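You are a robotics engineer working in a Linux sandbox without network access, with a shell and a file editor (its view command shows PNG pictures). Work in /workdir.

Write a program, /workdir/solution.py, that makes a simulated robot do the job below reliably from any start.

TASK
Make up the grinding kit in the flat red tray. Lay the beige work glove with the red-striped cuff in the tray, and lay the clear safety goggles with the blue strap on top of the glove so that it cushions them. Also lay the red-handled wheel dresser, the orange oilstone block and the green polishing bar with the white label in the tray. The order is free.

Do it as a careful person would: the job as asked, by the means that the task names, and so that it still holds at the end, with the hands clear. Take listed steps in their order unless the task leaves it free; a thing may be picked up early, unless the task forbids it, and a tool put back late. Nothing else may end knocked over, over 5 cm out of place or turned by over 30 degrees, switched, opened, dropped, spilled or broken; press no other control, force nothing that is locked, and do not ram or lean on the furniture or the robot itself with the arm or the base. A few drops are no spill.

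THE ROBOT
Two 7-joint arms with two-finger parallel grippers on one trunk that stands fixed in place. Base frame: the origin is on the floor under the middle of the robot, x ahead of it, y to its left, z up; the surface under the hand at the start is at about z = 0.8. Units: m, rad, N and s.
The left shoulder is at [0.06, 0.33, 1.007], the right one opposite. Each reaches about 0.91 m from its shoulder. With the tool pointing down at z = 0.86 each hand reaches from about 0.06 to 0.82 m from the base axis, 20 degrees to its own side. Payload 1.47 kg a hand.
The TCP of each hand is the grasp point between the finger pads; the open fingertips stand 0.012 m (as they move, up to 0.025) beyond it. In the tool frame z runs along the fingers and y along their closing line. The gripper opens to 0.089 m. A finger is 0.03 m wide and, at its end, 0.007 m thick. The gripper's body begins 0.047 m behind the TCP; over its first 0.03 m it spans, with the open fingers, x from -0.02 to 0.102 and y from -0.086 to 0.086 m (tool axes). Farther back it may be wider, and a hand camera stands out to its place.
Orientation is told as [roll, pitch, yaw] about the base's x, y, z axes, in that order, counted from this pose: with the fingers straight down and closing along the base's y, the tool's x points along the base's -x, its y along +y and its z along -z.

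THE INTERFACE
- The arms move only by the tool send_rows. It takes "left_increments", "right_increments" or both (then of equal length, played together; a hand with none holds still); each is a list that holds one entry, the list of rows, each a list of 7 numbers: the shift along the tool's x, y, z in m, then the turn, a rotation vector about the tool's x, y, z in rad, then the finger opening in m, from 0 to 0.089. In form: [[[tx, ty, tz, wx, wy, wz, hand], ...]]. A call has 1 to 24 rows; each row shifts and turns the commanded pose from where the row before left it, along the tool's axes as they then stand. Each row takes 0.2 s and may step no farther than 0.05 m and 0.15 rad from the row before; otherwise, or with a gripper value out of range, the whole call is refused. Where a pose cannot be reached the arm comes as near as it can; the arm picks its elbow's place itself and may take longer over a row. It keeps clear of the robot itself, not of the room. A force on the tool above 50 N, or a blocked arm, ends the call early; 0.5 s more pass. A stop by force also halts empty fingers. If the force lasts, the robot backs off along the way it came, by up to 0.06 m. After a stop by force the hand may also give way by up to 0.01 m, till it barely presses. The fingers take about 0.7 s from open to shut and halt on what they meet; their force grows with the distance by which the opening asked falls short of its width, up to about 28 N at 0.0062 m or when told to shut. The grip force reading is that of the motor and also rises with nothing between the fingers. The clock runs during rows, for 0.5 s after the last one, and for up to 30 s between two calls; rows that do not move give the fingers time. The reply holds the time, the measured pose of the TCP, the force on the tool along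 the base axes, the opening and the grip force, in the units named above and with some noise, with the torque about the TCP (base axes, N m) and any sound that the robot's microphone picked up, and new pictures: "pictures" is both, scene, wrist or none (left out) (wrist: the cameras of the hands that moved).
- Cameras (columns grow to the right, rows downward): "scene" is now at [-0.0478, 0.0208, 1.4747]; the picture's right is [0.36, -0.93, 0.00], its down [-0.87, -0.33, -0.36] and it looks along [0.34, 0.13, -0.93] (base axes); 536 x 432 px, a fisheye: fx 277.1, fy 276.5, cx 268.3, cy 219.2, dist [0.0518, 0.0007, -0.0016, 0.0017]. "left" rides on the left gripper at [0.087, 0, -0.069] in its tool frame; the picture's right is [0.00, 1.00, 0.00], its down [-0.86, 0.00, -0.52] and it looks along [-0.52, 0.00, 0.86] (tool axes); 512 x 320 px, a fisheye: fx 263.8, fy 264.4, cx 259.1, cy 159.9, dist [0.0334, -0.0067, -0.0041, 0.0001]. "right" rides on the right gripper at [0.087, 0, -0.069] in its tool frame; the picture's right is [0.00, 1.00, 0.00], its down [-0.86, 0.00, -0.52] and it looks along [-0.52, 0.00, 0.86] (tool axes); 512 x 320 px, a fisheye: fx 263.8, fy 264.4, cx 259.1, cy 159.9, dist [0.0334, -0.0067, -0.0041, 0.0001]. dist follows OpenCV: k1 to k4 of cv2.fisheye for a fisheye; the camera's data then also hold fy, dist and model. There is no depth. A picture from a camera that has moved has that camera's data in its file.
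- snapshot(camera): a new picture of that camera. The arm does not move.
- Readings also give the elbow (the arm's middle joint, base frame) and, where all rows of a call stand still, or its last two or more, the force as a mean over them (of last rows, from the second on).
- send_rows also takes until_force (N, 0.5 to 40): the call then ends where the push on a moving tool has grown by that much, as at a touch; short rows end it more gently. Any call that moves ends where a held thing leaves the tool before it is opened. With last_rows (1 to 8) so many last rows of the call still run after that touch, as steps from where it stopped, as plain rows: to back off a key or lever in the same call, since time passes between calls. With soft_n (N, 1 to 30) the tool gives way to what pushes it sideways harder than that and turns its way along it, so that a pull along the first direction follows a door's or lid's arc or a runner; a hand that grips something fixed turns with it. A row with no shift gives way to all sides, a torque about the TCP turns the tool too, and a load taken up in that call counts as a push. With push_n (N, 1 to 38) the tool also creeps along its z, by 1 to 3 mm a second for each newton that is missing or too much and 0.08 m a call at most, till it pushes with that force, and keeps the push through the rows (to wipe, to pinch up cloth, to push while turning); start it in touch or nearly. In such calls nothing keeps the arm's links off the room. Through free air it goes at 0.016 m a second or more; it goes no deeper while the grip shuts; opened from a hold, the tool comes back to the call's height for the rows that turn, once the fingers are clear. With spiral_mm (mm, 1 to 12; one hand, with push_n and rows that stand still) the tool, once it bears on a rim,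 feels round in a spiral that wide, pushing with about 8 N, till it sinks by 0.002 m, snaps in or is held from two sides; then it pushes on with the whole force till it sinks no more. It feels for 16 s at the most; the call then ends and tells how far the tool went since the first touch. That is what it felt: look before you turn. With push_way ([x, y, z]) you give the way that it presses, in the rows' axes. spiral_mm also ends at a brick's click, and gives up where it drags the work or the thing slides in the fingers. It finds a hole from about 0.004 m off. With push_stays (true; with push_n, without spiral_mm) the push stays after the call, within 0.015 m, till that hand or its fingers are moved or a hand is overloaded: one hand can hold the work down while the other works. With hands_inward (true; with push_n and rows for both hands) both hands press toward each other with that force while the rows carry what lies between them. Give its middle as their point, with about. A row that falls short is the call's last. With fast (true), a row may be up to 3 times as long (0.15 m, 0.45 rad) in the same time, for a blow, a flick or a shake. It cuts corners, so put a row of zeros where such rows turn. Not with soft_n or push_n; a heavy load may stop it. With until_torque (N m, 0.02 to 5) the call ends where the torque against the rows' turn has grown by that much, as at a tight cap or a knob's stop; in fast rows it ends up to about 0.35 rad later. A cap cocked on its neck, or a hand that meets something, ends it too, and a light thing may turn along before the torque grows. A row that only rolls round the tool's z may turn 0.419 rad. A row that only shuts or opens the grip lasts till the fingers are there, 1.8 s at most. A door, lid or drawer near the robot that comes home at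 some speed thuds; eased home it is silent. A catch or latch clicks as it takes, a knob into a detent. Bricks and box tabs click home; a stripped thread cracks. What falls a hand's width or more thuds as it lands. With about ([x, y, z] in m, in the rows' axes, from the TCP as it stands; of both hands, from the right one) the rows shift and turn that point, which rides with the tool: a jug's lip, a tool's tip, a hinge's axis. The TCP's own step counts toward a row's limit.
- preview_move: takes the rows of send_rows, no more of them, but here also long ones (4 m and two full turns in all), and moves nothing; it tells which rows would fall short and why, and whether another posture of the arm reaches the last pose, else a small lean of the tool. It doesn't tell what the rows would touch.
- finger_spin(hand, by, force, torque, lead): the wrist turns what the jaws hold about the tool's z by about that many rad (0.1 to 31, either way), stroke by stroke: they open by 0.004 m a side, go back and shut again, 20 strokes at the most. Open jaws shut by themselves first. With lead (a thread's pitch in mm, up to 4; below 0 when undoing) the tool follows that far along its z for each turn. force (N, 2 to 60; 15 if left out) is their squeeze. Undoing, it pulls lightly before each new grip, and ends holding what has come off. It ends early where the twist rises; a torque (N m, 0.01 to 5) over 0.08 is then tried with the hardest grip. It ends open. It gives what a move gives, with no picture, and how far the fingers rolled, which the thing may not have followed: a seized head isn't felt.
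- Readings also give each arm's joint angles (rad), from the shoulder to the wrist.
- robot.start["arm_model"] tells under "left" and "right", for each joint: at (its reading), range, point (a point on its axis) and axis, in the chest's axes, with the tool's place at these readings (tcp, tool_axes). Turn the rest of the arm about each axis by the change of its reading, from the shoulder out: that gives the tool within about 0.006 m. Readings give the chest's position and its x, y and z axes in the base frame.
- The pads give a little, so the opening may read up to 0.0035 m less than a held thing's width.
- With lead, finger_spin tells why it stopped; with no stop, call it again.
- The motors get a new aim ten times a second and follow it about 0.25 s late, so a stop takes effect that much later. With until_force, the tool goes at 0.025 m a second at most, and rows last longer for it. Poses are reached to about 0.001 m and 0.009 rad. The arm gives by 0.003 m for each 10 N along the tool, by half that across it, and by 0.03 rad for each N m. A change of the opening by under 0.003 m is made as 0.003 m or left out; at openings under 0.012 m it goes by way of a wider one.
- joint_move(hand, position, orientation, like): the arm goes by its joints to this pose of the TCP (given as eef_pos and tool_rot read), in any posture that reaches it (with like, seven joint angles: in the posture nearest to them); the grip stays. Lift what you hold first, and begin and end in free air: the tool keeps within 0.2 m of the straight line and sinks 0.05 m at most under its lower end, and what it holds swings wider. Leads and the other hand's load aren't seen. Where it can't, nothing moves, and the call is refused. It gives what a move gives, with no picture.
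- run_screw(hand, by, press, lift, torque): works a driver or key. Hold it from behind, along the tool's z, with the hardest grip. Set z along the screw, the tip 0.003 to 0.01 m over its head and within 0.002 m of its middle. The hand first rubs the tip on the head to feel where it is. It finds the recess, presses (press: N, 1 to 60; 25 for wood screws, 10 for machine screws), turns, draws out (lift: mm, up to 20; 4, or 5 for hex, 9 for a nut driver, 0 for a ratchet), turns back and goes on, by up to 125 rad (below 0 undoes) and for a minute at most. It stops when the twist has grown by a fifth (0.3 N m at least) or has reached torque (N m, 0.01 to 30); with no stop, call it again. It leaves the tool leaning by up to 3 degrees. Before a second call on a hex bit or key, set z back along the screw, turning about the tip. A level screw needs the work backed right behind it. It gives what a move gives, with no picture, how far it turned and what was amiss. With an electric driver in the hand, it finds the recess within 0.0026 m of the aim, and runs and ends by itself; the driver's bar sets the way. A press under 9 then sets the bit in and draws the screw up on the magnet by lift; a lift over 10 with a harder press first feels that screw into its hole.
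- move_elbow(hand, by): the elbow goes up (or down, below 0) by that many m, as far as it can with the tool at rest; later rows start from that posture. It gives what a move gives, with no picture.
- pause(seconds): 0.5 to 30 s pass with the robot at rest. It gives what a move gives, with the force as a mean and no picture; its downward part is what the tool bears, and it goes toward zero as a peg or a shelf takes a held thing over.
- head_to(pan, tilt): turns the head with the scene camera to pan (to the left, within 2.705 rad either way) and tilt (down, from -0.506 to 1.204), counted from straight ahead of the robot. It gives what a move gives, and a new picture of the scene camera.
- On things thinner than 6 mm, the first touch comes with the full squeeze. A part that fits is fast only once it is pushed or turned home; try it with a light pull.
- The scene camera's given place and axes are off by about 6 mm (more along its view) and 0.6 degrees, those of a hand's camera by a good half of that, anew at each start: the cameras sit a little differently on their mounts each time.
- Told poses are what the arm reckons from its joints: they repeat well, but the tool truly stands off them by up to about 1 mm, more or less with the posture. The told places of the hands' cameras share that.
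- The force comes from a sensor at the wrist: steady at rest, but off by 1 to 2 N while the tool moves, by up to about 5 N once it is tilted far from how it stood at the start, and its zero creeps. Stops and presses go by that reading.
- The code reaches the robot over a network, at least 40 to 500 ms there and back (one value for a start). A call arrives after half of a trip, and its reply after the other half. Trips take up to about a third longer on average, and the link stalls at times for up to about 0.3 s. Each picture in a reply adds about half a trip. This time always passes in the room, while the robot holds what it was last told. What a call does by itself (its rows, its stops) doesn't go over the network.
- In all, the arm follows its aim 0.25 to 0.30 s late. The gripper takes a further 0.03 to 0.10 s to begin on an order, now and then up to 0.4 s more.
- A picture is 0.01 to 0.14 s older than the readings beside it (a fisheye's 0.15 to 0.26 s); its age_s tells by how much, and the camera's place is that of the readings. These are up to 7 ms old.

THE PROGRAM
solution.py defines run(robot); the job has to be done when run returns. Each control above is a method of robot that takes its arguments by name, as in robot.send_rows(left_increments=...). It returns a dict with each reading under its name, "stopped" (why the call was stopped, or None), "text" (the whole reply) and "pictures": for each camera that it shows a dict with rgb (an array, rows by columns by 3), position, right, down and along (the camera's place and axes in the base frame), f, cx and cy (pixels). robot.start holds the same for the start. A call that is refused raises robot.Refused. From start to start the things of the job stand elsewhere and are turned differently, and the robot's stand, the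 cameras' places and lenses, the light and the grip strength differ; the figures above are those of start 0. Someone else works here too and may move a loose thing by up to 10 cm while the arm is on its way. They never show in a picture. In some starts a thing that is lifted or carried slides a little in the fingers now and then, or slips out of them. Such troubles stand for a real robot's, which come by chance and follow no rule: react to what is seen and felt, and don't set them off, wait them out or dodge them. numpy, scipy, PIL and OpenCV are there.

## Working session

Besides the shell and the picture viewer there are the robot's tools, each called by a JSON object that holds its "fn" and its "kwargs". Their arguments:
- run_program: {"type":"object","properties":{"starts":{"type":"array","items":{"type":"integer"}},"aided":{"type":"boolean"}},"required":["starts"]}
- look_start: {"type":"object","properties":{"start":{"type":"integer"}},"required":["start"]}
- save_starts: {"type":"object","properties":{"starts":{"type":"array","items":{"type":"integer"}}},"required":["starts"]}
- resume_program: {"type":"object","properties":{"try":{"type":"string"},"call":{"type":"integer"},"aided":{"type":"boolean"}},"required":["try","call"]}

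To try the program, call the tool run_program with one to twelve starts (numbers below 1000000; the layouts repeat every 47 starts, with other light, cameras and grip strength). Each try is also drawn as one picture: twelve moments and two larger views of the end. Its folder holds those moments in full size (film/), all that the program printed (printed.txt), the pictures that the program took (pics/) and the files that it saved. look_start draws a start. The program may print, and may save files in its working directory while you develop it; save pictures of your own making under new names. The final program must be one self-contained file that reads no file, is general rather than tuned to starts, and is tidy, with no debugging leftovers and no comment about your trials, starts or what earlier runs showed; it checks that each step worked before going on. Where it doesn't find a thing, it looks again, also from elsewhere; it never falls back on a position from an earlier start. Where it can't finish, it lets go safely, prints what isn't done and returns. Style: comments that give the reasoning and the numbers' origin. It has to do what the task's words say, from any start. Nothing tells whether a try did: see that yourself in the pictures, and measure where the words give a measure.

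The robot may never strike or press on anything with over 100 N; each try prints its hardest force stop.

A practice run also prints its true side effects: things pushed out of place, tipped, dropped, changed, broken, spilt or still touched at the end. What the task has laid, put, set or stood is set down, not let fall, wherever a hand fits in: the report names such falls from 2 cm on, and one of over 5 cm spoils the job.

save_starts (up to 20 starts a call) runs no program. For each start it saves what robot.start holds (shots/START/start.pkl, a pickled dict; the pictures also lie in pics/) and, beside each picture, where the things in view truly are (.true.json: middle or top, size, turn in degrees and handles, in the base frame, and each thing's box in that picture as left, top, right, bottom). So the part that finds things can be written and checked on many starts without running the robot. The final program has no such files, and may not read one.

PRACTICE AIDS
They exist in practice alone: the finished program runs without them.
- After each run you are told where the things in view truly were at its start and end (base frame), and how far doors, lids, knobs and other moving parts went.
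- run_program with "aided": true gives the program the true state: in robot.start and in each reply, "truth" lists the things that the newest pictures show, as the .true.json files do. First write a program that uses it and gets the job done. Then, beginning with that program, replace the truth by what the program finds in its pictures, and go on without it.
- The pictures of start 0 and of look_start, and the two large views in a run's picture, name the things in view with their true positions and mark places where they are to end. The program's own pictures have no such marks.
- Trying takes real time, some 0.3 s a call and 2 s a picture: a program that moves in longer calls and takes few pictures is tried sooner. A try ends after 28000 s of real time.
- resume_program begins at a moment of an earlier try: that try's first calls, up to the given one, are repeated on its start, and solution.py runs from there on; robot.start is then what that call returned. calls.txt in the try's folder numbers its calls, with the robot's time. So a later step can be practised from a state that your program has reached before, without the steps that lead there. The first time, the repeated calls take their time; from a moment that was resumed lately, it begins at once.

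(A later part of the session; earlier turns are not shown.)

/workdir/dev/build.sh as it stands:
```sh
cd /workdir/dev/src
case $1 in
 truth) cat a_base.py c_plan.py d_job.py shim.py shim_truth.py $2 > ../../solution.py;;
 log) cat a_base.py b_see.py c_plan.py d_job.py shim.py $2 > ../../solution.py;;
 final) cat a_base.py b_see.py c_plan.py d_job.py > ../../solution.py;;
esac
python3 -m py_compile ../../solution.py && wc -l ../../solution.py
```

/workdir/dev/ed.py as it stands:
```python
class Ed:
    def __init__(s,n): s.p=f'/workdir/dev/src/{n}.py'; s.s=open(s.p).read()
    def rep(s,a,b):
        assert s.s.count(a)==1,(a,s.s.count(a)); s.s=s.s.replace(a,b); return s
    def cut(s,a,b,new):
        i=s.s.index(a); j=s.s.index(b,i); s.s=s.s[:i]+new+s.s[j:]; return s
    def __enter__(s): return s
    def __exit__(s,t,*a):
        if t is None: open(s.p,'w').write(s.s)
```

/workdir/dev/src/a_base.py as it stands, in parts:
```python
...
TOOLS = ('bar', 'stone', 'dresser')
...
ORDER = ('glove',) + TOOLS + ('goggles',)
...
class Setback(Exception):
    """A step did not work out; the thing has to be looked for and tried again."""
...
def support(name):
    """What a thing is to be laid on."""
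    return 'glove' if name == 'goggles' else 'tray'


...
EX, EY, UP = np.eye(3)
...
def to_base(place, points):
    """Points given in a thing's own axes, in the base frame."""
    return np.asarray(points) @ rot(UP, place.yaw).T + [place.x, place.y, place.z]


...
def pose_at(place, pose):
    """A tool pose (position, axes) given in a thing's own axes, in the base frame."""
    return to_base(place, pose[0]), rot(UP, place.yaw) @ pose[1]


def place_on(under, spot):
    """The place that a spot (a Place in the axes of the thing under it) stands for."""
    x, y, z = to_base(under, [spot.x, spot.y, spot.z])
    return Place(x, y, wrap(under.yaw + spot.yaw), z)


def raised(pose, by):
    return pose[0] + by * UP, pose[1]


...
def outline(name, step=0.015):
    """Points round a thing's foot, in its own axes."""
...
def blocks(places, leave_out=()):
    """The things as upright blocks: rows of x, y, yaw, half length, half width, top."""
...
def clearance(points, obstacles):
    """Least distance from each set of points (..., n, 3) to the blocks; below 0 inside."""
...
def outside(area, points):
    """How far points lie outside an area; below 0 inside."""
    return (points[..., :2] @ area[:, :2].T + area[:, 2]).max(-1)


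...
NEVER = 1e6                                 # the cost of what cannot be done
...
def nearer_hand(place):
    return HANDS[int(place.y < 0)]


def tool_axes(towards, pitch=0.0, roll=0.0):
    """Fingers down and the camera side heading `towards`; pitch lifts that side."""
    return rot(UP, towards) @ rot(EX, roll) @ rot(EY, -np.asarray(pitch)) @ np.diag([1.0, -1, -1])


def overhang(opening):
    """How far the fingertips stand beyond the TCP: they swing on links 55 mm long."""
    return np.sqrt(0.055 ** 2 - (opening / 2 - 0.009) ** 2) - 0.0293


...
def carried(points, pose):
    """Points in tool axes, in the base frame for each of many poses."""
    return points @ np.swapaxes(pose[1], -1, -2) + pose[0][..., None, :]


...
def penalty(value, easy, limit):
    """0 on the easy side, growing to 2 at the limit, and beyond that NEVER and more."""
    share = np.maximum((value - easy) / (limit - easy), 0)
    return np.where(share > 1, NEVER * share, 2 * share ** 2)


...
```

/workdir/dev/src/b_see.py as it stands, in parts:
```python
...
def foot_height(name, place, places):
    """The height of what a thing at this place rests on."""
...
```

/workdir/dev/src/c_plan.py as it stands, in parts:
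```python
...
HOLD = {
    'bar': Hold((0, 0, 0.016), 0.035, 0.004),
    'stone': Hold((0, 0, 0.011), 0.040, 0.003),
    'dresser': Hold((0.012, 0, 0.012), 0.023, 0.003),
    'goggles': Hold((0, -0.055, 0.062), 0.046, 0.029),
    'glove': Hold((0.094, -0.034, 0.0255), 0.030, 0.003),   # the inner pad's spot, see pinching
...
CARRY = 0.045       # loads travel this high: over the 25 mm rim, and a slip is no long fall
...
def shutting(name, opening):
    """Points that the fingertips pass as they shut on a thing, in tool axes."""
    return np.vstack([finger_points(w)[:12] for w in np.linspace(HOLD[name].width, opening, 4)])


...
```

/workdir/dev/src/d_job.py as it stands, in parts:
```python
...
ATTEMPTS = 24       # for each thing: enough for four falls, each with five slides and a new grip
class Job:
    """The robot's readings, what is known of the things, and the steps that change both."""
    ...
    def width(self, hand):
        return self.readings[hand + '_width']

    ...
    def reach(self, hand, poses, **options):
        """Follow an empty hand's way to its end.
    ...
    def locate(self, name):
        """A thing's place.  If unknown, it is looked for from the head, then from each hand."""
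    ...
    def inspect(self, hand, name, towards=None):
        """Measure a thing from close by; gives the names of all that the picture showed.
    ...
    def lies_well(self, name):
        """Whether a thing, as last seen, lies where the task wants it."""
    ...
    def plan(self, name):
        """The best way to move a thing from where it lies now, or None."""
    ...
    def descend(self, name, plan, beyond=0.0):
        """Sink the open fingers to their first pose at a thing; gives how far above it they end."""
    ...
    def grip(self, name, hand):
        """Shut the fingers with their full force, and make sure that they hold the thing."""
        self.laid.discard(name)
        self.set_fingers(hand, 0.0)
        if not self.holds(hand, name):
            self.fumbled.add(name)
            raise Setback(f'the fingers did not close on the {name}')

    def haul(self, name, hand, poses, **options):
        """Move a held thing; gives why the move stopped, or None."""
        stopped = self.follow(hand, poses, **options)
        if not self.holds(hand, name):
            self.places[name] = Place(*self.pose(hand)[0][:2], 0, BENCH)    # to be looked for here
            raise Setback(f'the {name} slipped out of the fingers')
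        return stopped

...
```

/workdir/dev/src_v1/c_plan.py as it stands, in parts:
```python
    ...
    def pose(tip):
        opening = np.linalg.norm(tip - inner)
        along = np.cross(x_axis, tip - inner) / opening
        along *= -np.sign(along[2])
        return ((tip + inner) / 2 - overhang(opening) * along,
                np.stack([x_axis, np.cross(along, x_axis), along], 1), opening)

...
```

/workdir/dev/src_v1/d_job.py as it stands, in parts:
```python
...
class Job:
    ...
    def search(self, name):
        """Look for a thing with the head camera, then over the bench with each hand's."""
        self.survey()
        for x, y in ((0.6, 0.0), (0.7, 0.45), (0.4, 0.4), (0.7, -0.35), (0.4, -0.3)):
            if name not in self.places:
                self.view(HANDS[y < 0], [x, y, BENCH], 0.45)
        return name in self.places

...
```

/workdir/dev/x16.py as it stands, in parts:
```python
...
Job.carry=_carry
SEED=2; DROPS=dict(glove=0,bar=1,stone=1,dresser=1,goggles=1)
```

```bash
cd /workdir; awk '$1>=113 && $1<=190 || /^ +(PLAN|FREE|ARRANGE|SEEN|ROUTE)/ && f || /^(Setback|DROP)/ && f {print} $1==113{f=1} $1==190{f=0}' runs/043_start69/log.txt | sed -E 's/ q \[[^]]*\]//; s/ +/ /g' | cut -c1-175 | grep -v "HELD" | grep -v 'view n\|park\|travel' | head -70
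```

```text
113 259.9 r set_fingers<_carry<move_thing n1 p [0.5913, -0.3162, 0.8728] r [-0.0, -0.0, 3.08] F [-0.2, 0.3, 0.5] w 0.0517 
DROP stone [ 0.591 -0.316 0.873] ([0.589, -0.32, 0.81], 5.0, 0, [0.8, 0.82])
Setback: .
115 261.9 r let_go<attempt n2 p [0.5912, -0.3158, 0.9106] r [-0.0, -0.0, 3.08] F [-0.3, 0.2, 0.5] w 0.0517 
 PLAN stone NONE [ 0.591 -0.316 0. 0.8 ]
118 265.6 PICTURE right view<inspect<approach glove(0.637 -0.098 -175 z0.803-0.829 t0) tray(0.605 -0.144 7 z0.800-0.825 t0) goggles(0.762 0.341 89 z0.799-0.876 t1) dresser(0.4
 SEEN stone 0.587 -0.320 5 z0.800 shown 1.00 match 1.02 doubt 3 moved 12
 PLAN stone NONE [ 0.587 -0.32 0.092 0.8 ]
121 269.6 PICTURE right view<inspect<free glove(0.637 -0.098 -175 z0.803-0.829 t0) tray(0.605 -0.144 7 z0.800-0.825 t0) goggles(0.762 0.341 89 z0.799-0.876 t1) dresser(0.443 -
 FREE stone [ 0.587 -0.32 0.092 0.8 ] ('right', np.float64(2.7), array([ 0.591, -0.365, 0.092, 0.8 ]), array([-0. , -0.022, 0.05 ])) (2.0s)
124 282.8 r lower<slide<free n10 u3.0 p [0.5894, -0.3424, 0.8466] r [-0.0, 0.45, -1.48] F [-0.3, 0.4, 1.3] w 0.0151 STOP stopped in row 10 (right hand): the force on the tool 
125 285.8 r press_along<slide<free n12 p6 p [0.5925, -0.3868, 0.8331] r [0.01, 0.44, -1.47] F [0.2, 0.8, 0.3] w 0.0151 
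126 287.1 r reach<rise<slide n3 p [0.5924, -0.3869, 0.8779] r [0.01, 0.44, -1.47] F [0.2, 0.5, 0.3] w 0.0151 
 PLAN stone [ 0.591 -0.365 0.092 0.8 ] right cost 0.1 open 0.070 pick [0. 0. 0.] hold [0. 0. 0.] at [0. 0. 0.028] spot [-0.12 -0.09 0. ] target 0.495 -0.250 6 (0.4s)
130 295.6 PICTURE right view<inspect<approach glove(0.637 -0.098 -175 z0.803-0.829 t0) tray(0.605 -0.144 7 z0.800-0.825 t0) goggles(0.762 0.341 89 z0.799-0.876 t1) dresser(0.4
 SEEN stone 0.586 -0.320 5 z0.800 shown 1.00 match 1.00 doubt 4 moved 45
 SEEN dresser 0.432 -0.458 21 z0.800 shown 0.62 match 0.99 doubt 6 moved 11
 PLAN stone NONE [ 0.586 -0.32 0.094 0.8 ]
133 299.8 PICTURE right view<inspect<free glove(0.637 -0.098 -175 z0.803-0.829 t0) tray(0.605 -0.144 7 z0.800-0.825 t0) goggles(0.762 0.341 89 z0.799-0.876 t1) dresser(0.443 -
 FREE stone [ 0.587 -0.32 0.092 0.8 ] ('right', np.float64(4.9), array([ 0.673, -0.347, 0.092, 0.8 ]), array([-0. , -0.017, 0.049])) (1.8s)
136 313.1 r lower<slide<free n10 u3.0 p [0.5882, -0.3374, 0.8469] r [0.0, 0.3, -1.48] F [0.5, 0.5, 1.0] w 0.0144 STOP stopped in row 10 (right hand): the force on the tool cha
137 317.7 r press_along<slide<free n20 p6 p [0.6751, -0.3642, 0.8313] r [0.0, 0.29, -1.48] F [0.2, 0.9, 0.5] w 0.0148 
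138 318.9 r reach<rise<slide n3 p [0.675, -0.3641, 0.8765] r [0.0, 0.29, -1.48] F [0.2, 0.6, 0.3] w 0.0148 
 PLAN stone [ 0.673 -0.347 0.092 0.8 ] right cost 1.3 open 0.070 pick [0. 0. 0.] hold [0. 0. 0.] at [0. 0. 0.028] spot [-0.12 -0.09 0. ] target 0.495 -0.249 6 (0.3s)
142 327.4 PICTURE right view<inspect<approach glove(0.637 -0.098 -175 z0.803-0.829 t0) tray(0.605 -0.144 7 z0.800-0.825 t0) goggles(0.762 0.341 89 z0.799-0.876 t1) dresser(0.4
 SEEN stone 0.588 -0.321 5 z0.800 shown 1.00 match 1.00 doubt 4 moved 89
145 331.5 PICTURE right view<inspect<approach glove(0.637 -0.098 -175 z0.803-0.829 t0) tray(0.605 -0.144 7 z0.800-0.825 t0) goggles(0.762 0.341 89 z0.799-0.876 t1) dresser(0.4
 PLAN stone NONE [ 0.587 -0.32 0.093 0.8 ]
148 335.4 PICTURE right view<inspect<free glove(0.637 -0.098 -175 z0.803-0.829 t0) tray(0.605 -0.144 7 z0.800-0.825 t0) goggles(0.762 0.341 89 z0.799-0.876 t1) dresser(0.443 -
 FREE stone [ 0.587 -0.32 0.091 0.8 ] ('right', np.float64(6.2), array([ 0.507, -0.362, 0.091, 0.8 ]), array([-0. , -0.017, 0.049])) (2.1s)
151 349.0 r lower<slide<free n11 u3.0 p [0.5895, -0.3376, 0.8468] r [-0.0, 0.3, -1.48] F [-0.1, 0.7, 1.2] w 0.0144 STOP stopped in row 11 (right hand): the force on the tool c
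152 353.6 r press_along<slide<free n20 p6 p [0.5088, -0.3788, 0.8329] r [0.0, 0.29, -1.48] F [0.0, 0.9, 0.3] w 0.0148 
153 354.8 r reach<rise<slide n3 p [0.5084, -0.3796, 0.8781] r [0.0, 0.29, -1.48] F [0.0, 0.8, 0.3] w 0.0148 
 PLAN stone [ 0.507 -0.362 0.091 0.8 ] right cost 2.3 open 0.058 pick [0. 0. 0.] hold [0. 0. 0.] at [0. 0. 0.028] spot [-0.12 -0.09 0. ] target 0.495 -0.250 6 (0.3s)
157 363.3 PICTURE right view<inspect<approach glove(0.637 -0.098 -175 z0.803-0.829 t0) tray(0.605 -0.144 7 z0.800-0.825 t0) goggles(0.762 0.341 89 z0.799-0.876 t1) dresser(0.4
 SEEN stone 0.587 -0.320 5 z0.800 shown 0.82 match 1.00 doubt 4 moved 90
160 367.5 PICTURE right view<inspect<approach glove(0.637 -0.098 -175 z0.803-0.829 t0) tray(0.605 -0.144 7 z0.800-0.825 t0) goggles(0.762 0.341 89 z0.799-0.876 t1) dresser(0.4
 PLAN stone NONE [ 0.587 -0.32 0.094 0.8 ]
163 371.5 PICTURE right view<inspect<free glove(0.637 -0.098 -175 z0.803-0.829 t0) tray(0.605 -0.144 7 z0.800-0.825 t0) goggles(0.762 0.341 89 z0.799-0.876 t1) dresser(0.443 -
 FREE stone [ 0.587 -0.321 0.091 0.8 ] ('right', np.float64(525229.1), array([ 0.579, -0.231, 0.091, 0.802]), array([-0.04 , -0.022, 0.05 ])) (2.1s)
166 384.8 r lower<slide<free n11 u3.0 p [0.5497, -0.3456, 0.8471] r [-0.0, 0.46, -1.48] F [0.4, 0.4, 0.7] w 0.0148 STOP stopped in row 11 (right hand): the force on the tool c
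167 389.2 r press_along<slide<free n19 p6 p [0.5419, -0.2593, 0.8466] r [0.01, 0.45, -1.48] F [0.3, -2.9, 7.1] w 0.0148 
168 390.4 r reach<rise<slide n3 p [0.5397, -0.2577, 0.8879] r [0.01, 0.45, -1.48] F [-0.2, 0.7, 0.0] w 0.0148 
 PLAN stone [ 0.579 -0.231 0.091 0.802] right cost 4.0 open 0.058 pick [0. 0. 0.] hold [0. 0. 0.] at [0. 0. 0.028] spot [-0.12 -0.09 0. ] target 0.495 -0.250 6 (0.3s)
171 396.1 PICTURE right view<inspect<approach glove(0.643 -0.025 -180 z0.803-0.829 t0) tray(0.608 -0.064 2 z0.800-0.825 t0) goggles(0.762 0.341 89 z0.799-0.876 t1) dresser(0.4
 SEEN glove 0.647 -0.023 -179 z0.802 shown 0.78 match 0.88 doubt 5 moved 82
 SEEN bar 0.457 -0.005 -87 z0.800 shown 0.83 match 0.99 doubt 7 moved 95
 SEEN stone 0.580 -0.237 2 z0.802 shown 1.00 match 1.02 doubt 3 moved 10
 PLAN stone [ 0.58 -0.237 0.034 0.802] right cost 1.4 open 0.058 pick [0. 0. 0.] hold [0. 0. 0.] at [0. 0. 0.028] spot [ 0.096 -0.045 0. ] target 0.704 -0.180 6 (0.9s)
174 401.5 PICTURE right approach<put<attempt glove(0.643 -0.025 -180 z0.803-0.829 t0) tray(0.608 -0.064 2 z0.800-0.825 t0) goggles(0.762 0.341 89 z0.799-0.876 t1) dresser(0.44
175 403.7 r lower<descend<move_thing n7 u3.0 p [0.5791, -0.2373, 0.8289] r [0.0, -0.0, -3.11] F [-0.2, 0.8, 0.4] w 0.0576 
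176 409.3 r set_fingers<grip<move_thing n1 p [0.5788, -0.2368, 0.8294] r [-0.0, -0.0, -3.11] F [-2.7, 1.1, 0.8] w 0.0428 
177 410.8 r haul<move_thing<put n4 p [0.5789, -0.2376, 0.8719] r [0.03, -0.01, -3.12] F [-0.5, 0.6, -7.5] w 0.0455 
178 412.7 r haul<carry<_carry n4 p [0.6521, -0.2039, 0.9023] r [0.01, -0.0, -3.06] F [-0.3, 1.1, -8.1] w 0.0484 
179 414.0 r haul<carry<_carry n3 p [0.7033, -0.1801, 0.9024] r [0.0, -0.0, -3.02] F [-0.5, 1.2, -7.9] w 0.0484 
180 417.8 r lower<move_thing<put n16 u3.0 p [0.7062, -0.1774, 0.83] r [-0.02, 0.01, -3.02] F [-2.0, -0.2, 0.0] w 0.0432 
181 418.8 r set_fingers<move_thing<put n1 p [0.7061, -0.1774, 0.8291] r [-0.03, 0.01, -3.02] F [-0.1, 0.9, 0.2] w 0.0576 
182 419.8 r reach<rise<move_thing n2 p [0.706, -0.1774, 0.864] r [-0.03, 0.01, -3.02] F [0.0, 0.7, 0.0] w 0.0576 
185 424.1 PICTURE right view<inspect<review glove(0.753 0.040 -175 z0.803-0.829 t0) tray(0.720 -0.005 7 z0.800-0.825 t0) goggles(0.762 0.341 89 z0.799-0.876 t1) dresser(0.443 
 SEEN tray 0.652 0.045 96 z0.800 shown 0.78 match 0.46 doubt 6 moved 292
 SEEN glove 0.756 0.041 -174 z0.802 shown 0.85 match 0.98 doubt 6 moved 132
 SEEN bar 0.567 0.066 -83 z0.802 shown 1.00 match 1.00 doubt 7 moved 135
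188 428.6 PICTURE right view<inspect<review glove(0.753 0.040 -175 z0.803-0.829 t0) tray(0.720 -0.005 7 z0.800-0.825 t0) goggles(0.762 0.341 89 z0.799-0.876 t1) dresser(0.443 
 PLAN glove NONE [ 0.756 0.044 -3.045 0.825]
```

```bash
cd /workdir; grep -n "DROP goggles" -A22 runs/043_start72/log.txt | sed -E 's/ q \[[^]]*\]//; s/ +/ /g' | grep "PICTURE\|SEEN\|PLAN" | cut -c1-90 | head; ls runs/043_start72 | grep view | tail -42 | head -8; cat dev/pv.py; grep -n "DROP stone" -A400 runs/043_start75/log.txt | grep "SEEN stone\|FREE\|Setback\|set_fingers" | sed -E 's/ q \[[^]]*\]//; s/ +/ /g' | cut -c1-150 | head -30
```

```text
255- PLAN goggles [0.801 0.265 0. 0.8 ] left cost 4.3 open 0.076 pick [0.45 0.15 0. ] hold
257-190 425.5 PICTURE left view<inspect<approach glove(0.808 0.072 74 z0.803-0.829 t0) tra
258- SEEN bar 0.690 0.174 69 z0.802 shown 0.44 match 0.72 doubt 10 moved 10
262-196 437.6 PICTURE scene overview<survey<locate glove(0.808 0.072 74 z0.803-0.829 t0) t
263- SEEN can 0.625 0.797 -107 z0.800 shown 1.00 match 0.64 doubt 25 moved 45
266-200 447.6 PICTURE left view<locate<inspect glove(0.808 0.072 74 z0.803-0.829 t0) tray(
267- SEEN tray 0.755 0.032 74 z0.800 shown 0.71 match 1.02 doubt 6 moved 7
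269-203 454.7 PICTURE left view<locate<inspect glove(0.808 0.072 74 z0.803-0.829 t0) tray(
270- SEEN bar 0.693 0.173 72 z0.802 shown 1.00 match 0.95 doubt 11 moved 7
272-206 460.3 PICTURE left view<locate<inspect glove(0.808 0.072 74 z0.803-0.829 t0) tray(
view_084_left.pkl
view_094_left.pkl
view_099_right.pkl
view_102_right.pkl
view_116_left.pkl
view_123_right.pkl
view_131_right.pkl
view_134_right.pkl
import sys,pickle,glob,cv2,numpy as np
def views(pat): return [f for f in sorted(glob.glob('/workdir/runs/'+pat))]
def sheet(ims,cols,out='/workdir/dev/v/a.png'):
    h=max(i.shape[0] for i in ims);w=max(i.shape[1] for i in ims)
    M=np.zeros(((len(ims)+cols-1)//cols*h,cols*w,3),np.uint8)
    for k,i in enumerate(ims): M[k//cols*h:k//cols*h+i.shape[0],k%cols*w:k%cols*w+i.shape[1]]=i
    cv2.imwrite(out,M[:,:,::-1])
if __name__=='__main__':
    ims=[]
    for p in sys.argv[2:]:
        for f in views(p+'*.pkl'):
            d=pickle.load(open(f,'rb')); im=np.array(d['picture']['rgb']); cv2.putText(im,f[14:],(2,12),0,0.4,(255,255,0)); ims.append(im)
    sheet(ims,int(sys.argv[1]))
154-Setback: .
165- SEEN stone 0.761 -0.288 -178 z0.802 shown 1.00 match 0.91 doubt 19 moved -1
175- SEEN stone 0.762 -0.288 2 z0.802 shown 1.00 match 0.92 doubt 19 moved -1
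181-Setback: cannot make out the stone from close by
186- SEEN stone 0.768 -0.288 1 z0.802 shown 1.00 match 0.93 doubt 19 moved -1
197- SEEN stone 0.768 -0.288 1 z0.802 shown 1.00 match 0.94 doubt 19 moved -1
207- SEEN stone 0.769 -0.288 1 z0.802 shown 1.00 match 0.93 doubt 19 moved -1
213-Setback: cannot make out the stone from close by
218- SEEN stone 0.770 -0.288 1 z0.802 shown 1.00 match 0.93 doubt 19 moved -1
229- SEEN stone 0.770 -0.288 1 z0.802 shown 1.00 match 0.93 doubt 19 moved -1
239- SEEN stone 0.762 -0.288 2 z0.802 shown 1.00 match 0.92 doubt 19 moved -1
245-Setback: cannot make out the stone from close by
250- SEEN stone 0.769 -0.288 1 z0.802 shown 1.00 match 0.92 doubt 19 moved -1
261- SEEN stone 0.769 -0.288 1 z0.802 shown 1.00 match 0.93 doubt 19 moved -1
267- SEEN stone 0.763 -0.279 1 z0.802 shown 1.00 match 0.35 doubt 6 moved 12
276- SEEN stone 0.772 -0.288 1 z0.802 shown 1.00 match 0.92 doubt 19 moved -1
282- SEEN stone 0.764 -0.279 2 z0.802 shown 1.00 match 0.40 doubt 6 moved 13
283- FREE stone [ 0.764 -0.279 0.03 0.802] ('right', np.float64(4.1), array([ 0.731, -0.248, 0.03 , 0.802]), array([-0.02 , 0.008, 0.046])) (1.6s)
300-246 513.5 r set_fingers<grip<move_thing n1 p [0.7347, -0.2488, 0.8307] r [0.0, 0.15, -3.11] F [-1.8, -0.3, 1.9] w 0.0199 
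302-Setback: the fingers did not close on the stone
305-248 515.5 r set_fingers<let_go<attempt n1 p [0.7349, -0.2484, 0.8308] r [0.0, 0.15, -3.11] F [-1.1, 0.2, 0.0] w 0.0336 
309- SEEN stone 0.736 -0.241 1 z0.802 shown 1.00 match 0.42 doubt 6 moved 9
310- FREE stone [ 0.736 -0.241 0.022 0.802] ('right', np.float64(1.7), array([ 0.722, -0.247, 0.022, 0.802]), array([-0.002, -0.004, 0.048])) (1.8s)
327-270 556.8 r set_fingers<grip<move_thing n1 p [0.721, -0.2479, 0.8301] r [0.0, 0.0, -3.12] F [-2.1, -0.7, 2.0] w 0.0199 
329-Setback: the fingers did not close on the stone
332-272 558.8 r set_fingers<let_go<attempt n1 p [0.7213, -0.2476, 0.8301] r [0.0, 0.01, -3.12] F [-1.1, 0.2, 0.1] w 0.0336 
336- SEEN stone 0.723 -0.240 2 z0.802 shown 1.00 match 0.39 doubt 5 moved 8
337- FREE stone [ 0.723 -0.24 0.031 0.802] ('right', np.float64(1.6), array([ 0.71 , -0.246, 0.031, 0.802]), array([0. , 0. , 0.046])) (2.0s)
352-289 593.6 r set_fingers<grip<move_thing n1 p [0.4488, -0.1612, 0.828] r [-0.0, -0.0, 1.98] F [-0.9, 0.1, 0.4] w 0.0231 
358-292 597.4 r set_fingers<_carry<move_thing n1 p [0.5283, -0.1567, 0.8723] r [-0.0, -0.0, 1.8] F [-1.2, -0.3, 0.2] w 0.0357 
```

```bash
cd /workdir; python3 dev/pv.py 3 043_start72/view_190 043_start72/view_196 043_start72/view_200 043_start75/view_23 043_start76/view_1[01]; ls runs/043_start75 | grep view_2[34]
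```

```text
view_235_right.pkl
view_238_right.pkl
view_241_right.pkl
view_244_right.pkl
```

View /workdir/dev/v/a.png

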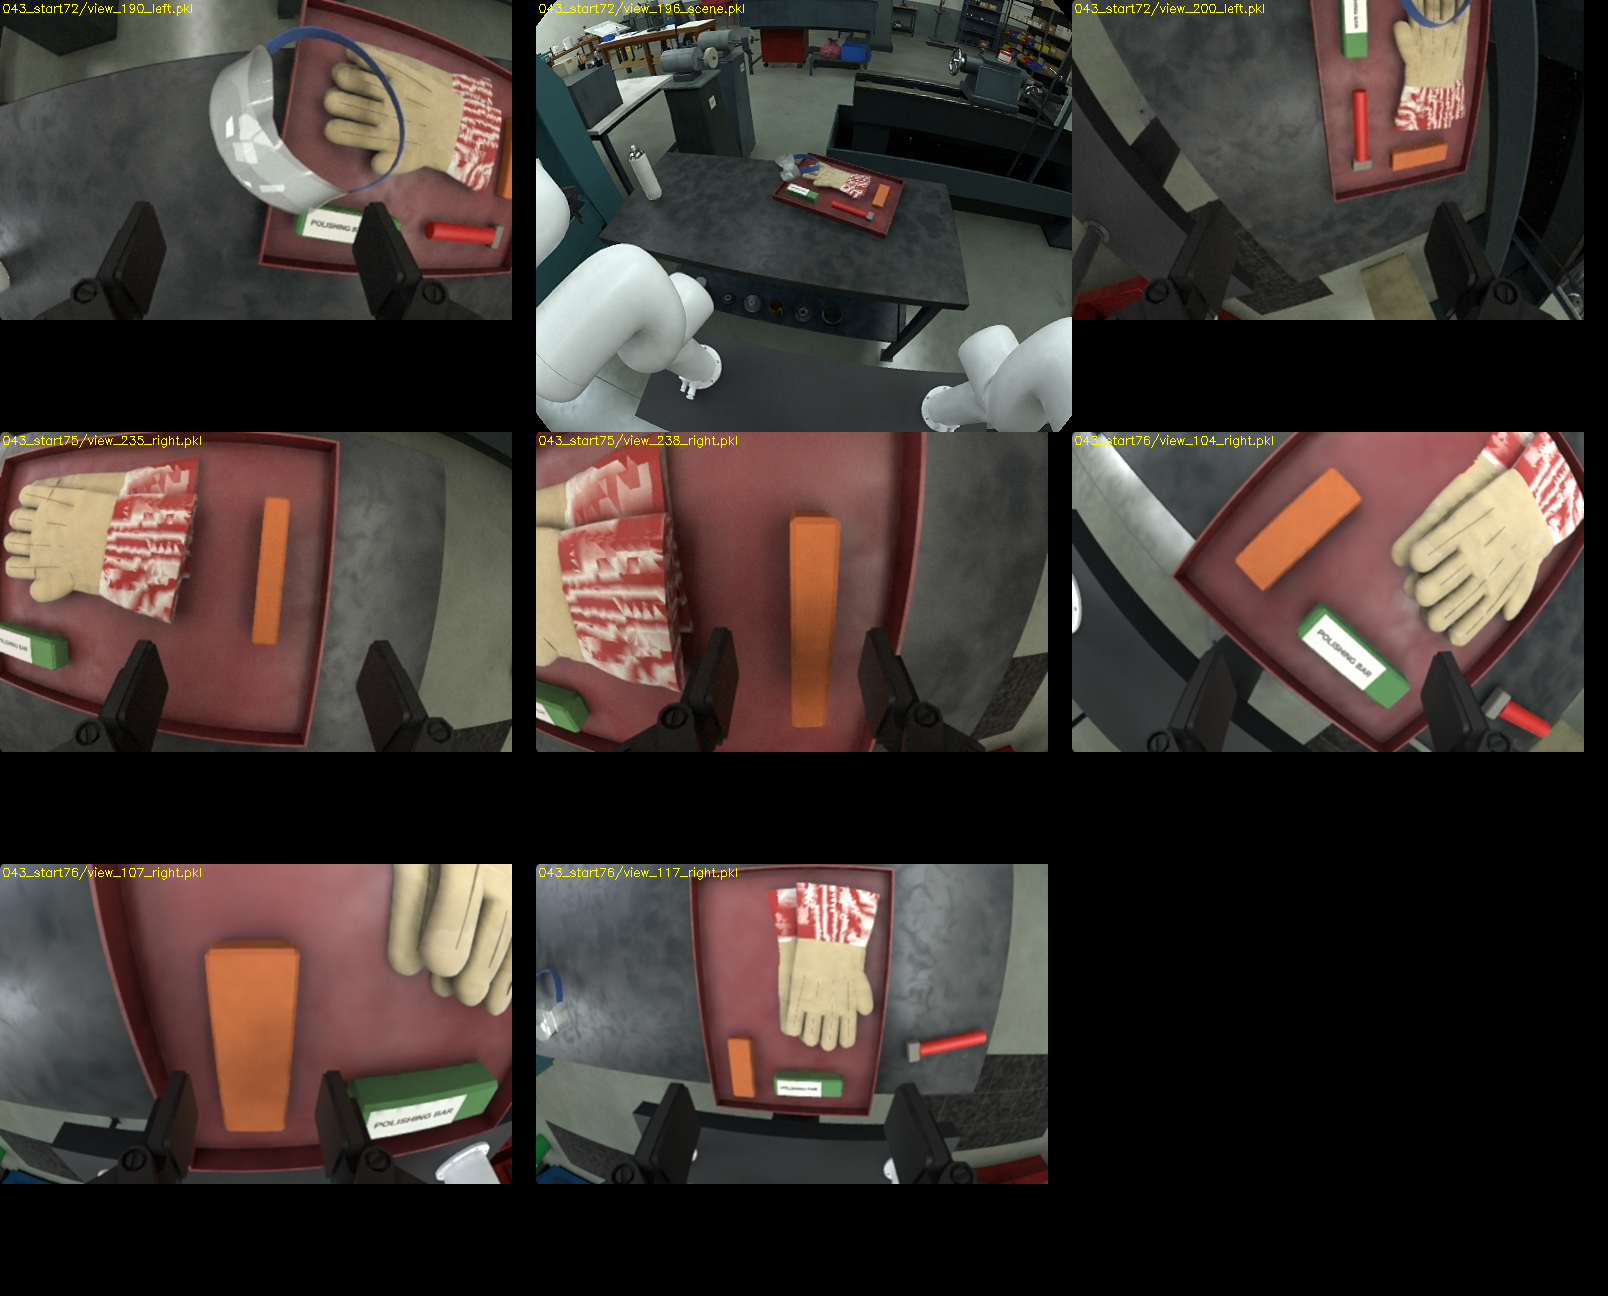

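```bash
cd /workdir; python3 - <<'EOF'
import glob,re,collections
c=collections.Counter(); carries=collections.Counter(); where=collections.Counter(); runs=0; startsw=collections.Counter()
for f in sorted(glob.glob('runs/0[2-4]*/log.txt')):
    L=open(f).read().split('\n'); runs+=1; cur=None; seen=set()
    for i,l in enumerate(L):
        m=re.match(r' +PLAN (\w+)',l)
        if m: cur=m.group(1)
        if re.search(r' haul<move_(thing|glove)<put',l) and 'u3.0' not in l: carries[cur]+=1
        m=re.match(r'Setback: the (\w+) slipped',l)
        if m:
            prev=[x for x in L[max(0,i-6):i] if re.match(r' *\d+ +[\d.]+ [lr] ',x)][-1]
            k='lift' if 'haul<move' in prev and 'u3.0' not in prev else 'carry' if 'carry' in prev else 'down'
            c[m.group(1)]+=1; where[m.group(1),k]+=1; seen.add(m.group(1))
    for s in seen: startsw[s]+=1
print(runs,dict(c),dict(carries),dict(startsw)); print(sorted(where.items()))
EOF
grep -n "DROP dresser" -A150 runs/043_start77/log.txt | grep "set_fingers<grip\|haul\|FREE\|PLAN dres" | sed -E 's/ q \[[^]]*\]//; s/ +/ /g' | cut -c1-140 | head -24
```

```text
188 {'glove': 18, 'bar': 11, 'dresser': 11, 'stone': 10, 'goggles': 1} {'glove': 223, 'bar': 156, 'stone': 152, 'dresser': 146, 'goggles': 124} {'glove': 13, 'bar': 9, 'dresser': 5, 'stone': 10, 'goggles': 1}
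[(('bar', 'carry'), 6), (('bar', 'lift'), 5), (('dresser', 'carry'), 3), (('dresser', 'lift'), 8), (('glove', 'carry'), 7), (('glove', 'down'), 2), (('glove', 'lift'), 9), (('goggles', 'lift'), 1), (('stone', 'carry'), 4), (('stone', 'lift'), 6)]
175- PLAN dresser [ 0.445 -0.322 0. 0.8 ] right cost 3.4 open 0.041 pick [0. 0. 0.] hold [0. 0. 0.] at [0.012 0. 0.029] spot [-0.024 -0.099 
179- PLAN dresser [ 0.445 -0.33 2.341 0.825] right cost 1.3 open 0.066 pick [ 0. -0.09 3.14] hold [ 0. -0.04 3.14] at [0.012 0.001 0.029] sp
185- PLAN dresser [ 0.446 -0.33 2.335 0.825] right cost 1.3 open 0.066 pick [ 0. -0.09 3.14] hold [ 0. -0.04 3.14] at [0.012 0.001 0.029] sp
190-148 313.6 r set_fingers<grip<move_thing n1 p [0.4371, -0.323, 0.8577] r [-0.09, -0.0, 2.33] F [-0.9, -1.5, 4.7] w 0.0185 
192-149 314.6 r haul<move_thing<put n4 p [0.4365, -0.3225, 0.8804] r [-0.09, -0.0, 2.33] F [-0.3, -0.3, 0.5] w 0.0000 STOP stopped in row 3 
197- PLAN dresser [ 0.436 -0.323 0. 0.8 ] right cost 3.4 open 0.041 pick [0. 0. 0.] hold [0. 0. 0.] at [0.012 0. 0.029] spot [-0.024 -0.099 
201- PLAN dresser [ 0.448 -0.329 2.341 0.825] right cost 1.3 open 0.066 pick [ 0. -0.09 3.14] hold [ 0. -0.04 3.14] at [0.012 0.001 0.029] s
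207- PLAN dresser [ 0.447 -0.329 2.34 0.825] right cost 1.3 open 0.066 pick [ 0. -0.09 3.14] hold [ 0. -0.04 3.14] at [0.012 0.001 0.029] sp
212-165 343.1 r set_fingers<grip<move_thing n1 p [0.4376, -0.323, 0.8559] r [-0.09, 0.0, 2.34] F [-0.7, -0.9, 3.0] w 0.0203 
214-166 344.1 r haul<move_thing<put n4 p [0.4374, -0.3225, 0.8794] r [-0.09, 0.0, 2.34] F [-0.3, -0.5, 0.6] w 0.0000 STOP stopped in row 3 (
219- PLAN dresser [ 0.437 -0.323 0. 0.8 ] right cost 3.4 open 0.041 pick [0. 0. 0.] hold [0. 0. 0.] at [0.012 0. 0.029] spot [-0.012 -0.099 
223- PLAN dresser [ 0.448 -0.33 2.348 0.825] right cost 1.3 open 0.066 pick [ 0. -0.09 3.14] hold [ 0. -0.04 3.14] at [0.012 0.001 0.029] sp
229- PLAN dresser [ 0.448 -0.329 2.347 0.825] right cost 1.3 open 0.066 pick [ 0. -0.09 3.14] hold [ 0. -0.04 3.14] at [0.012 0.001 0.029] s
234-182 372.6 r set_fingers<grip<move_thing n1 p [0.4374, -0.3223, 0.8559] r [-0.09, 0.0, 2.35] F [-0.7, -1.1, 2.9] w 0.0203 
236-183 373.6 r haul<move_thing<put n4 p [0.4366, -0.3222, 0.8802] r [-0.09, 0.0, 2.35] F [-0.2, -0.2, 0.3] w 0.0000 STOP stopped in row 3 (
241- PLAN dresser [ 0.437 -0.322 0. 0.8 ] right cost 3.6 open 0.041 pick [0. 0. 0.] hold [0. 0. 0.] at [0.012 0. 0.029] spot [-0.06 -0.099 0
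245- PLAN dresser [ 0.448 -0.33 2.362 0.825] right cost 1.3 open 0.066 pick [ 0. -0.09 3.14] hold [ 0. -0.04 3.14] at [0.012 0.001 0.029] sp
251- PLAN dresser [ 0.448 -0.329 2.36 0.825] right cost 1.3 open 0.066 pick [ 0. -0.09 3.14] hold [ 0. -0.04 3.14] at [0.012 0.001 0.029] sp
256-199 402.3 r set_fingers<grip<move_thing n1 p [0.4379, -0.3225, 0.8564] r [-0.09, 0.0, 2.35] F [-1.3, -1.5, 4.2] w 0.0200 
258-200 403.2 r haul<move_thing<put n4 p [0.4378, -0.3221, 0.8799] r [-0.09, 0.0, 2.35] F [-0.2, -0.4, 0.3] w 0.0000 STOP stopped in row 3 (
263- PLAN dresser [ 0.438 -0.322 0. 0.8 ] right cost 3.5 open 0.041 pick [0. 0. 0.] hold [0. 0. 0.] at [0.012 0. 0.029] spot [-0.012 -0.099 
267- PLAN dresser [ 0.449 -0.328 2.374 0.825] right cost 1.3 open 0.066 pick [ 0. -0.09 3.14] hold [ 0. -0.04 3.14] at [0.012 0.001 0.029] s
273- PLAN dresser [ 0.448 -0.328 2.371 0.825] right cost 1.3 open 0.066 pick [ 0. -0.09 3.14] hold [ 0. -0.04 3.14] at [0.012 0.001 0.029] s
278-216 431.5 r set_fingers<grip<move_thing n1 p [0.4375, -0.3212, 0.8559] r [-0.09, -0.0, 2.37] F [-0.5, -1.4, 2.9] w 0.0203 
```

```bash
cd /workdir; python3 - <<'EOF'
import glob,re,collections,numpy as np
d=collections.defaultdict(list)
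for f in sorted(glob.glob('runs/0[3-4]*/log.txt')):
    cur=None; before=None
    for l in open(f):
        m=re.match(r' +PLAN (\w+)',l)
        if m: cur=m.group(1)
        m=re.search(r' F \[([^]]*)\] w ([\d.]+)',l)
        if not m: continue
        F=[float(x) for x in m.group(1).split(',')]
        if 'reach<travel<approach' in l: before=F[2]
        if re.search(r' haul<move_(thing|glove)<put',l) and 'u3.0' not in l and float(m.group(2))>0.01 and before is not None: d[cur].append((round(before-F[2],1),f[5:-8]))
for k,v in d.items():
    v.sort(); print(k,len(v),np.percentile([x[0] for x in v],[0,5,50,95]),v[-4:])
# things that moved between two pictures of an aided run while no hand was at work
mv=collections.Counter()
for f in sorted(glob.glob('runs/0[1-4]*/log.txt')):
    last={}; touched=False
    for l in open(f):
        if re.search(r'lower<|press_along|haul<|set_fingers|pinch',l): last={}
        if 'PICTURE' in l:
            for n,x,y in re.findall(r'(\w+)\(([-\d.]+) ([-\d.]+) ',l):
                p=np.array([float(x),float(y)])
                if n in last and np.linalg.norm(p-last[n])>0.02: mv[n]+=1
                last[n]=p
print(mv)
EOF
```

```text
glove 195 [-0.2  1.1  1.6  2.1] [(2.3, '030_start15'), (2.3, '031_start17'), (2.3, '038_start11'), (2.3, '038_start11')]
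bar 133 [0.2  1.   1.4  1.84] [(2.0, '031_start17'), (2.0, '041_start20'), (2.1, '043_start69'), (2.3, '043_start73')]
stone 125 [0.   1.92 2.4  2.8 ] [(2.9, '030_start13'), (3.0, '030_start48'), (3.0, '039_start13'), (7.7, '043_start69')]
dresser 121 [1.4 1.6 2.1 2.8] [(8.5, '039_start10'), (8.7, '039_start10'), (8.7, '039_start10'), (9.3, '039_start10')]
goggles 108 [0.2   0.6   0.9   1.465] [(1.5, '039_start2'), (1.5, '041_start31'), (1.7, '039_start6'), (1.7, '039_start6')]
Counter({'bar': 11, 'glove': 7, 'stone': 3, 'dresser': 3, 'goggles': 1})
```

```bash
cd /workdir/dev; cat > /tmp/fix1.py <<'EOF'
import sys; sys.path.insert(0,'/workdir/dev')
from ed import Ed
with Ed('a_base') as e:
    e.rep('''    """0 on the easy side, growing to 2 at the limit, and beyond that NEVER and more."""
    share = np.maximum((value - easy) / (limit - easy), 0)
    return np.where(share > 1, NEVER * share, 2 * share ** 2)
''','''    """0 on the easy side, growing to 2 at the limit, and beyond that twice NEVER and more."""
    share = np.maximum((value - easy) / (limit - easy), 0)
    return 2 * np.where(share > 1, NEVER * share, share ** 2)
''')
with Ed('c_plan') as e:
    e.cut('''    middles = np.c_[us, vs, 0 * us]
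''','''    # Both fingertips stay on the thing''','''    middles, axes = np.c_[us, vs, 0 * us], tool_axes(towards, pitches)
    # Pitched fingertips press with their lower corners, 15 mm off the tool's axis.
    corners = np.outer(pitches > 0, -0.015 * EX) + [0, 0, overhang(opening)]
    presses = middles + top * UP - (axes @ corners[..., None])[..., 0], axes
    obstacles = blocks(places, [name])
''')
    e.cut('''    # On its way it is not to meet what it does not touch already.
''','''    if clearance(shapes[0, 0], blocks({'tray\'''','''    costs = (3 * penalty(clearance(carried(points, poses[-1]), others), 0.04, 0.003)
             + penalty(outside(area, stages[-1]), -0.04, 0.0)
             + 20 * ways + 2 * abs(turns)
             + 4 * sum(np.cos(angles - angle) > 0.7 for angle in vain))
    for block in others:
        if clearance(shapes[0, 0], [block]) > 0.006:    # it is not to meet anything on its way,
            costs += NEVER * (clearance(shapes, [block]).min(0) < 0.002)
        elif block[-1] > here.z:                        # nor to push at what it lies beside
            gaps = clearance(np.array([pose[0][:, None] for pose in poses]), [block])
            costs += NEVER * (gaps.min(0) < gaps[0] - 0.002)
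''')
with Ed('d_job') as e:
    e.rep('''TOUCH = 3.0         # N; a moving tool's force reading is off by up to 2 N
''','''TOUCH = 3.0         # N; a moving tool's force reading is off by up to 2 N
HEAVY = 5.0         # N; no thing weighs over 3 N, while lifting the tray's side takes over 7 N
''')
    e.rep('''    def play(self, hand, poses, **options):''','''    def weight(self, hand):
        return -self.readings[hand + '_force'][2]

    def play(self, hand, poses, **options):''')
    e.rep('''        if name in ORDER:       # the places are kept in the order in which things came to lie
            below = dict(itertools.takewhile(lambda item: item[0] != name, self.places.items()))
''','''        if name in ORDER:       # the places are kept in the order in which things came to lie
            earlier = ['tray', *itertools.takewhile(lambda key: key != name, self.places)]
            below = {key: self.places[key] for key in earlier if key in self.places}
''')
    e.rep('''        sought: what the picture was aimed at.  It is accepted even if it lies askew.
''','''        sought: what the picture was aimed at.  It is accepted even if it lies askew, which
        the tray never does.
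''')
    e.rep("0.3 if name == sought else 0.5)","0.3 if name == sought != 'tray' else 0.5)")
    e.cut('''    def move_thing(self, name, plan):''','''        target = place_on(self.places[support(name)], plan.spot)''','''    def seize(self, name, plan):
        """Sink the fingers beside a thing and grip it; gives how high over its usual grip.

        A thing that lies across another is somewhere between that one's top and the ground.
        The fingers sink as far as they can without getting the other between them too.
        """
        hand, place = plan.hand, self.places[name]
        jaws = carried(shutting(name, plan.opening), pose_at(place._replace(z=0), plan.pick))
        levels = [block[-1] + 0.003 - HOLD[name].floor for block in blocks(self.places, [name])
                  if clearance(jaws, [block]) < 0.002]
        spare = max(place.z - max([foot_height(name, place, self.places), *levels]), 0)
        higher = self.descend(name, plan, beyond=spare) + spare
        if higher > 0.003:      # they stand on something: leave room for their tips' swing
            swing = overhang(HOLD[name].width) - overhang(plan.opening) + 0.002
            self.reach(hand, [raised(self.pose(hand), swing)])
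        self.grip(name, hand)
        return higher

    def move_thing(self, name, plan):
        """Take a tool or the goggles to the planned spot and set it down by touch."""
        hand, place, tare = plan.hand, self.places[name], self.weight(plan.hand)
        higher = self.seize(name, plan)
        load, gripped = to_base(place, outline(name)) - self.pose(hand)[0], self.width(hand)
        lift = CARRY + 0.01 * (name == 'goggles')       # they pass over the tools and the glove
        # A tool that lies across something gives a shallow grip.  Unless it comes up
        # cleanly, it is slid off before the next try.
        if name in TOOLS and place.z > foot_height(name, place, self.places):
            self.fumbled.add(name)
        del self.places[name]
        self.haul(name, hand, [raised(self.pose(hand), lift)], step=0.012)
        if self.weight(hand) - tare > HEAVY:
            self.fumbled.add(name)
            raise Setback(f'something came up with the {name}')
        self.fumbled.discard(name)
''')
    e.rep('''        self.attempts[name] += 1
''','''        self.attempts[name] += 1
        if self.attempts[name] > 1:     # the mishap may have shifted the light tray
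            self.inspect(nearer_hand(self.locate('tray')), 'tray')
''')
    e.rep('''    def waiting(self, but=None):
        """What is still to be laid.  A thing that fell into the tray is laid anew."""
        return [name for name in ORDER if name != but and self.attempts[name] < ATTEMPTS
                and not (name in self.laid and self.lies_well(name))]
''','''    def undone(self):
        """What has not been laid in its place.  A thing that only fell there is among it."""
        return [name for name in ORDER if not (name in self.laid and self.lies_well(name))]

    def waiting(self, but=None):
        """What is still to be tried."""
        return [name for name in self.undone() if name != but and self.attempts[name] < ATTEMPTS]
''')
    e.rep('''    missing = [name for name in ORDER if not job.lies_well(name)]
    print('Not done: ' + ', '.join(missing) if missing else 'The kit is made up.')''','''    undone = job.undone()
    print('Not done: ' + ', '.join(undone) if undone else 'The kit is made up.')''')
    e.rep("self.fumbled = set()    # what the fingers failed to get hold of where it lies","self.fumbled = set()    # what the fingers failed to lift from where it lies")
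EOF
python3 /tmp/fix1.py && awk 'length>100{print FILENAME": "FNR": "$0}' src/[a-d]_*.py; grep -n "def plan_freeing" -A50 src/c_plan.py | sed -n 18,44p; sed -i 's/^SEED=2;/SEED=3;/; s/goggles=1)/goggles=0)/' x16.py; bash build.sh log ../x16.py; sed -n 112,116p ../runs/043_start69/calls.txt | cut -c1-100;  grep -n "DROP dresser" -A3 ../runs/043_start77/log.txt | cut -c1-60
```

```text
369-    moves = np.c_[ways * np.cos(angles), ways * np.sin(angles), turns]
370-    stages = [here[:3] + share * moves for share in (0, 0.25, 0.5, 0.75, 1)]
371-    poses = [(stage * [1, 1, 0] + BENCH * UP, rot(UP, stage[:, 2])) for stage in stages]
372-    points = cover(name, 0.005)
373-    shapes = np.array([carried(points, pose) for pose in poses])
374-    if humped:      # it is to end with room to be flattened
375-        points = np.vstack([points, points + 0.03 * (-EY if flipped else EY)])
376-    costs = (3 * penalty(clearance(carried(points, poses[-1]), others), 0.04, 0.003)
377-             + penalty(outside(area, stages[-1]), -0.04, 0.0)
378-             + 20 * ways + 2 * abs(turns)
379-             + 4 * sum(np.cos(angles - angle) > 0.7 for angle in vain))
380-    for block in others:
381-        if clearance(shapes[0, 0], [block]) > 0.006:    # it is not to meet anything on its way,
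382-            costs += NEVER * (clearance(shapes, [block]).min(0) < 0.002)
383-        elif block[-1] > here.z:                        # nor to push at what it lies beside
384-            gaps = clearance(np.array([pose[0][:, None] for pose in poses]), [block])
385-            costs += NEVER * (gaps.min(0) < gaps[0] - 0.002)
386-    if clearance(shapes[0, 0], blocks({'tray': places['tray']})) < 0.006:
387-        costs += NEVER * (moves[:, :2] @ dragged > 0)
388-    plans = []      # the six best that a hand can make are judged by the grip that follows, too
389-    for i in np.argsort(costs)[:40]:
390-        target = Place(*stages[-1][i], BENCH)
391-        target = target._replace(z=foot_height(name, target, {'tray': places['tray']}))
392-        plan = plan_slide(name, places, target) if costs[i] < NEVER and len(plans) < 6 else None
393-        if plan:
394-            layout = {**places, name: target}
395-            grips = [plan_glove(layout, flipped)] if name == 'glove' else best_picks(name, layout)
1783 ../../solution.py
112 258.9 s send_rows
113 259.9 s send_rows
114 260.9 s pause
115 261.9 s send_rows
116 264.5 s send_rows
172:DROP dresser [ 0.445 -0.322  0.873] ([0.447, -0.331, 0.8
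173-Setback: .
174-134  287.6 r let_go<attempt               n2   p [0.4443
175-    PLAN dresser [ 0.445 -0.322  0.     0.8  ] right cos
```

```bash
cd /workdir/dev; python3 - <<'EOF'
from ed import Ed
with Ed('d_job') as e:
    e.rep("place.z > foot_height(name, place, self.places):","place.z > foot_height(name, place, self.places) + 0.005:")
EOF
cat > x21.py <<'EOF'

# practice only, for resumed runs: what lies well counts as laid; the run ends before the goggles
class _Done(Exception): pass
_put0=Job.put
def _put(self,name):
    if not self.__dict__.get('begun'):
        self.begun=True; self.laid={n for n in ORDER if self.lies_well(n)}; return
    if name=='goggles': raise _Done
    return _put0(self,name)
Job.put=_put
_work0=Job.work
def _work(self):
    try: _work0(self)
    except _Done: pass
Job.work=_work
EOF
bash build.sh log ../x21.py
```

```text
1774 ../../solution.py
```

{"fn": "resume_program", "kwargs": {"try": "043_start69", "call": 115, "aided": true}}

```text
start 69: the program ran to its end; ended at 410 s after 77 calls; force stops 0; side effects: none; picture: runs/044_start69/film.png
truly, at the start (base frame, m): work gloves middle [0.441, 0.439, 0.813], turned -100.0 degrees; tray top [0.605, -0.144, 0.802], turned 7.0 degrees; safety goggles middle [0.762, 0.341, 0.837], turned 89.0 degrees; wheel dresser middle [0.443, -0.454, 0.812], turned 21.0 degrees; oilstone middle [0.701, -0.384, 0.81], turned -15.0 degrees; polishing bar middle [0.605, 0.29, 0.815], turned -100.0 degrees; red tray middle [0.605, -0.144, 0.812], turned 7.0 degrees
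truly, at the end (base frame, m): work gloves middle [0.637, -0.098, 0.816], turned -175.0 degrees; tray top [0.605, -0.144, 0.802], turned 7.0 degrees; safety goggles middle [0.762, 0.341, 0.837], turned 89.0 degrees; wheel dresser middle [0.702, -0.222, 0.815], turned 7.0 degrees; oilstone middle [0.499, -0.25, 0.813], turned 7.0 degrees; polishing bar middle [0.455, -0.096, 0.818], turned -83.0 degrees; red tray middle [0.605, -0.144, 0.812], turned 7.0 degrees
Not done: goggles
```

{"fn": "resume_program", "kwargs": {"try": "043_start77", "call": 134, "aided": true}}

```text
start 77: the program ran to its end; ended at 384 s after 46 calls; force stops 0; side effects: none; picture: runs/045_start77/film.png
truly, at the start (base frame, m): work gloves middle [0.511, 0.253, 0.813], turned 7.0 degrees; tray top [0.473, -0.072, 0.802], turned -90.0 degrees; safety goggles middle [0.542, 0.552, 0.837], turned 140.0 degrees; wheel dresser middle [0.403, -0.386, 0.812], turned 137.0 degrees; oilstone middle [0.669, -0.349, 0.81], turned 99.0 degrees; polishing bar middle [0.793, 0.383, 0.815], turned -74.0 degrees; red tray middle [0.473, -0.072, 0.812], turned -90.0 degrees
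truly, at the end (base frame, m): work gloves middle [0.452, -0.037, 0.816], turned -90.0 degrees; tray top [0.473, -0.072, 0.802], turned -90.0 degrees; safety goggles middle [0.542, 0.552, 0.837], turned 140.0 degrees; wheel dresser middle [0.569, -0.184, 0.815], turned 90.0 degrees; oilstone middle [0.463, -0.217, 0.813], turned -179.0 degrees; polishing bar middle [0.569, 0.064, 0.82], turned -89.0 degrees; red tray middle [0.473, -0.072, 0.812], turned -90.0 degrees
Not done: goggles
```

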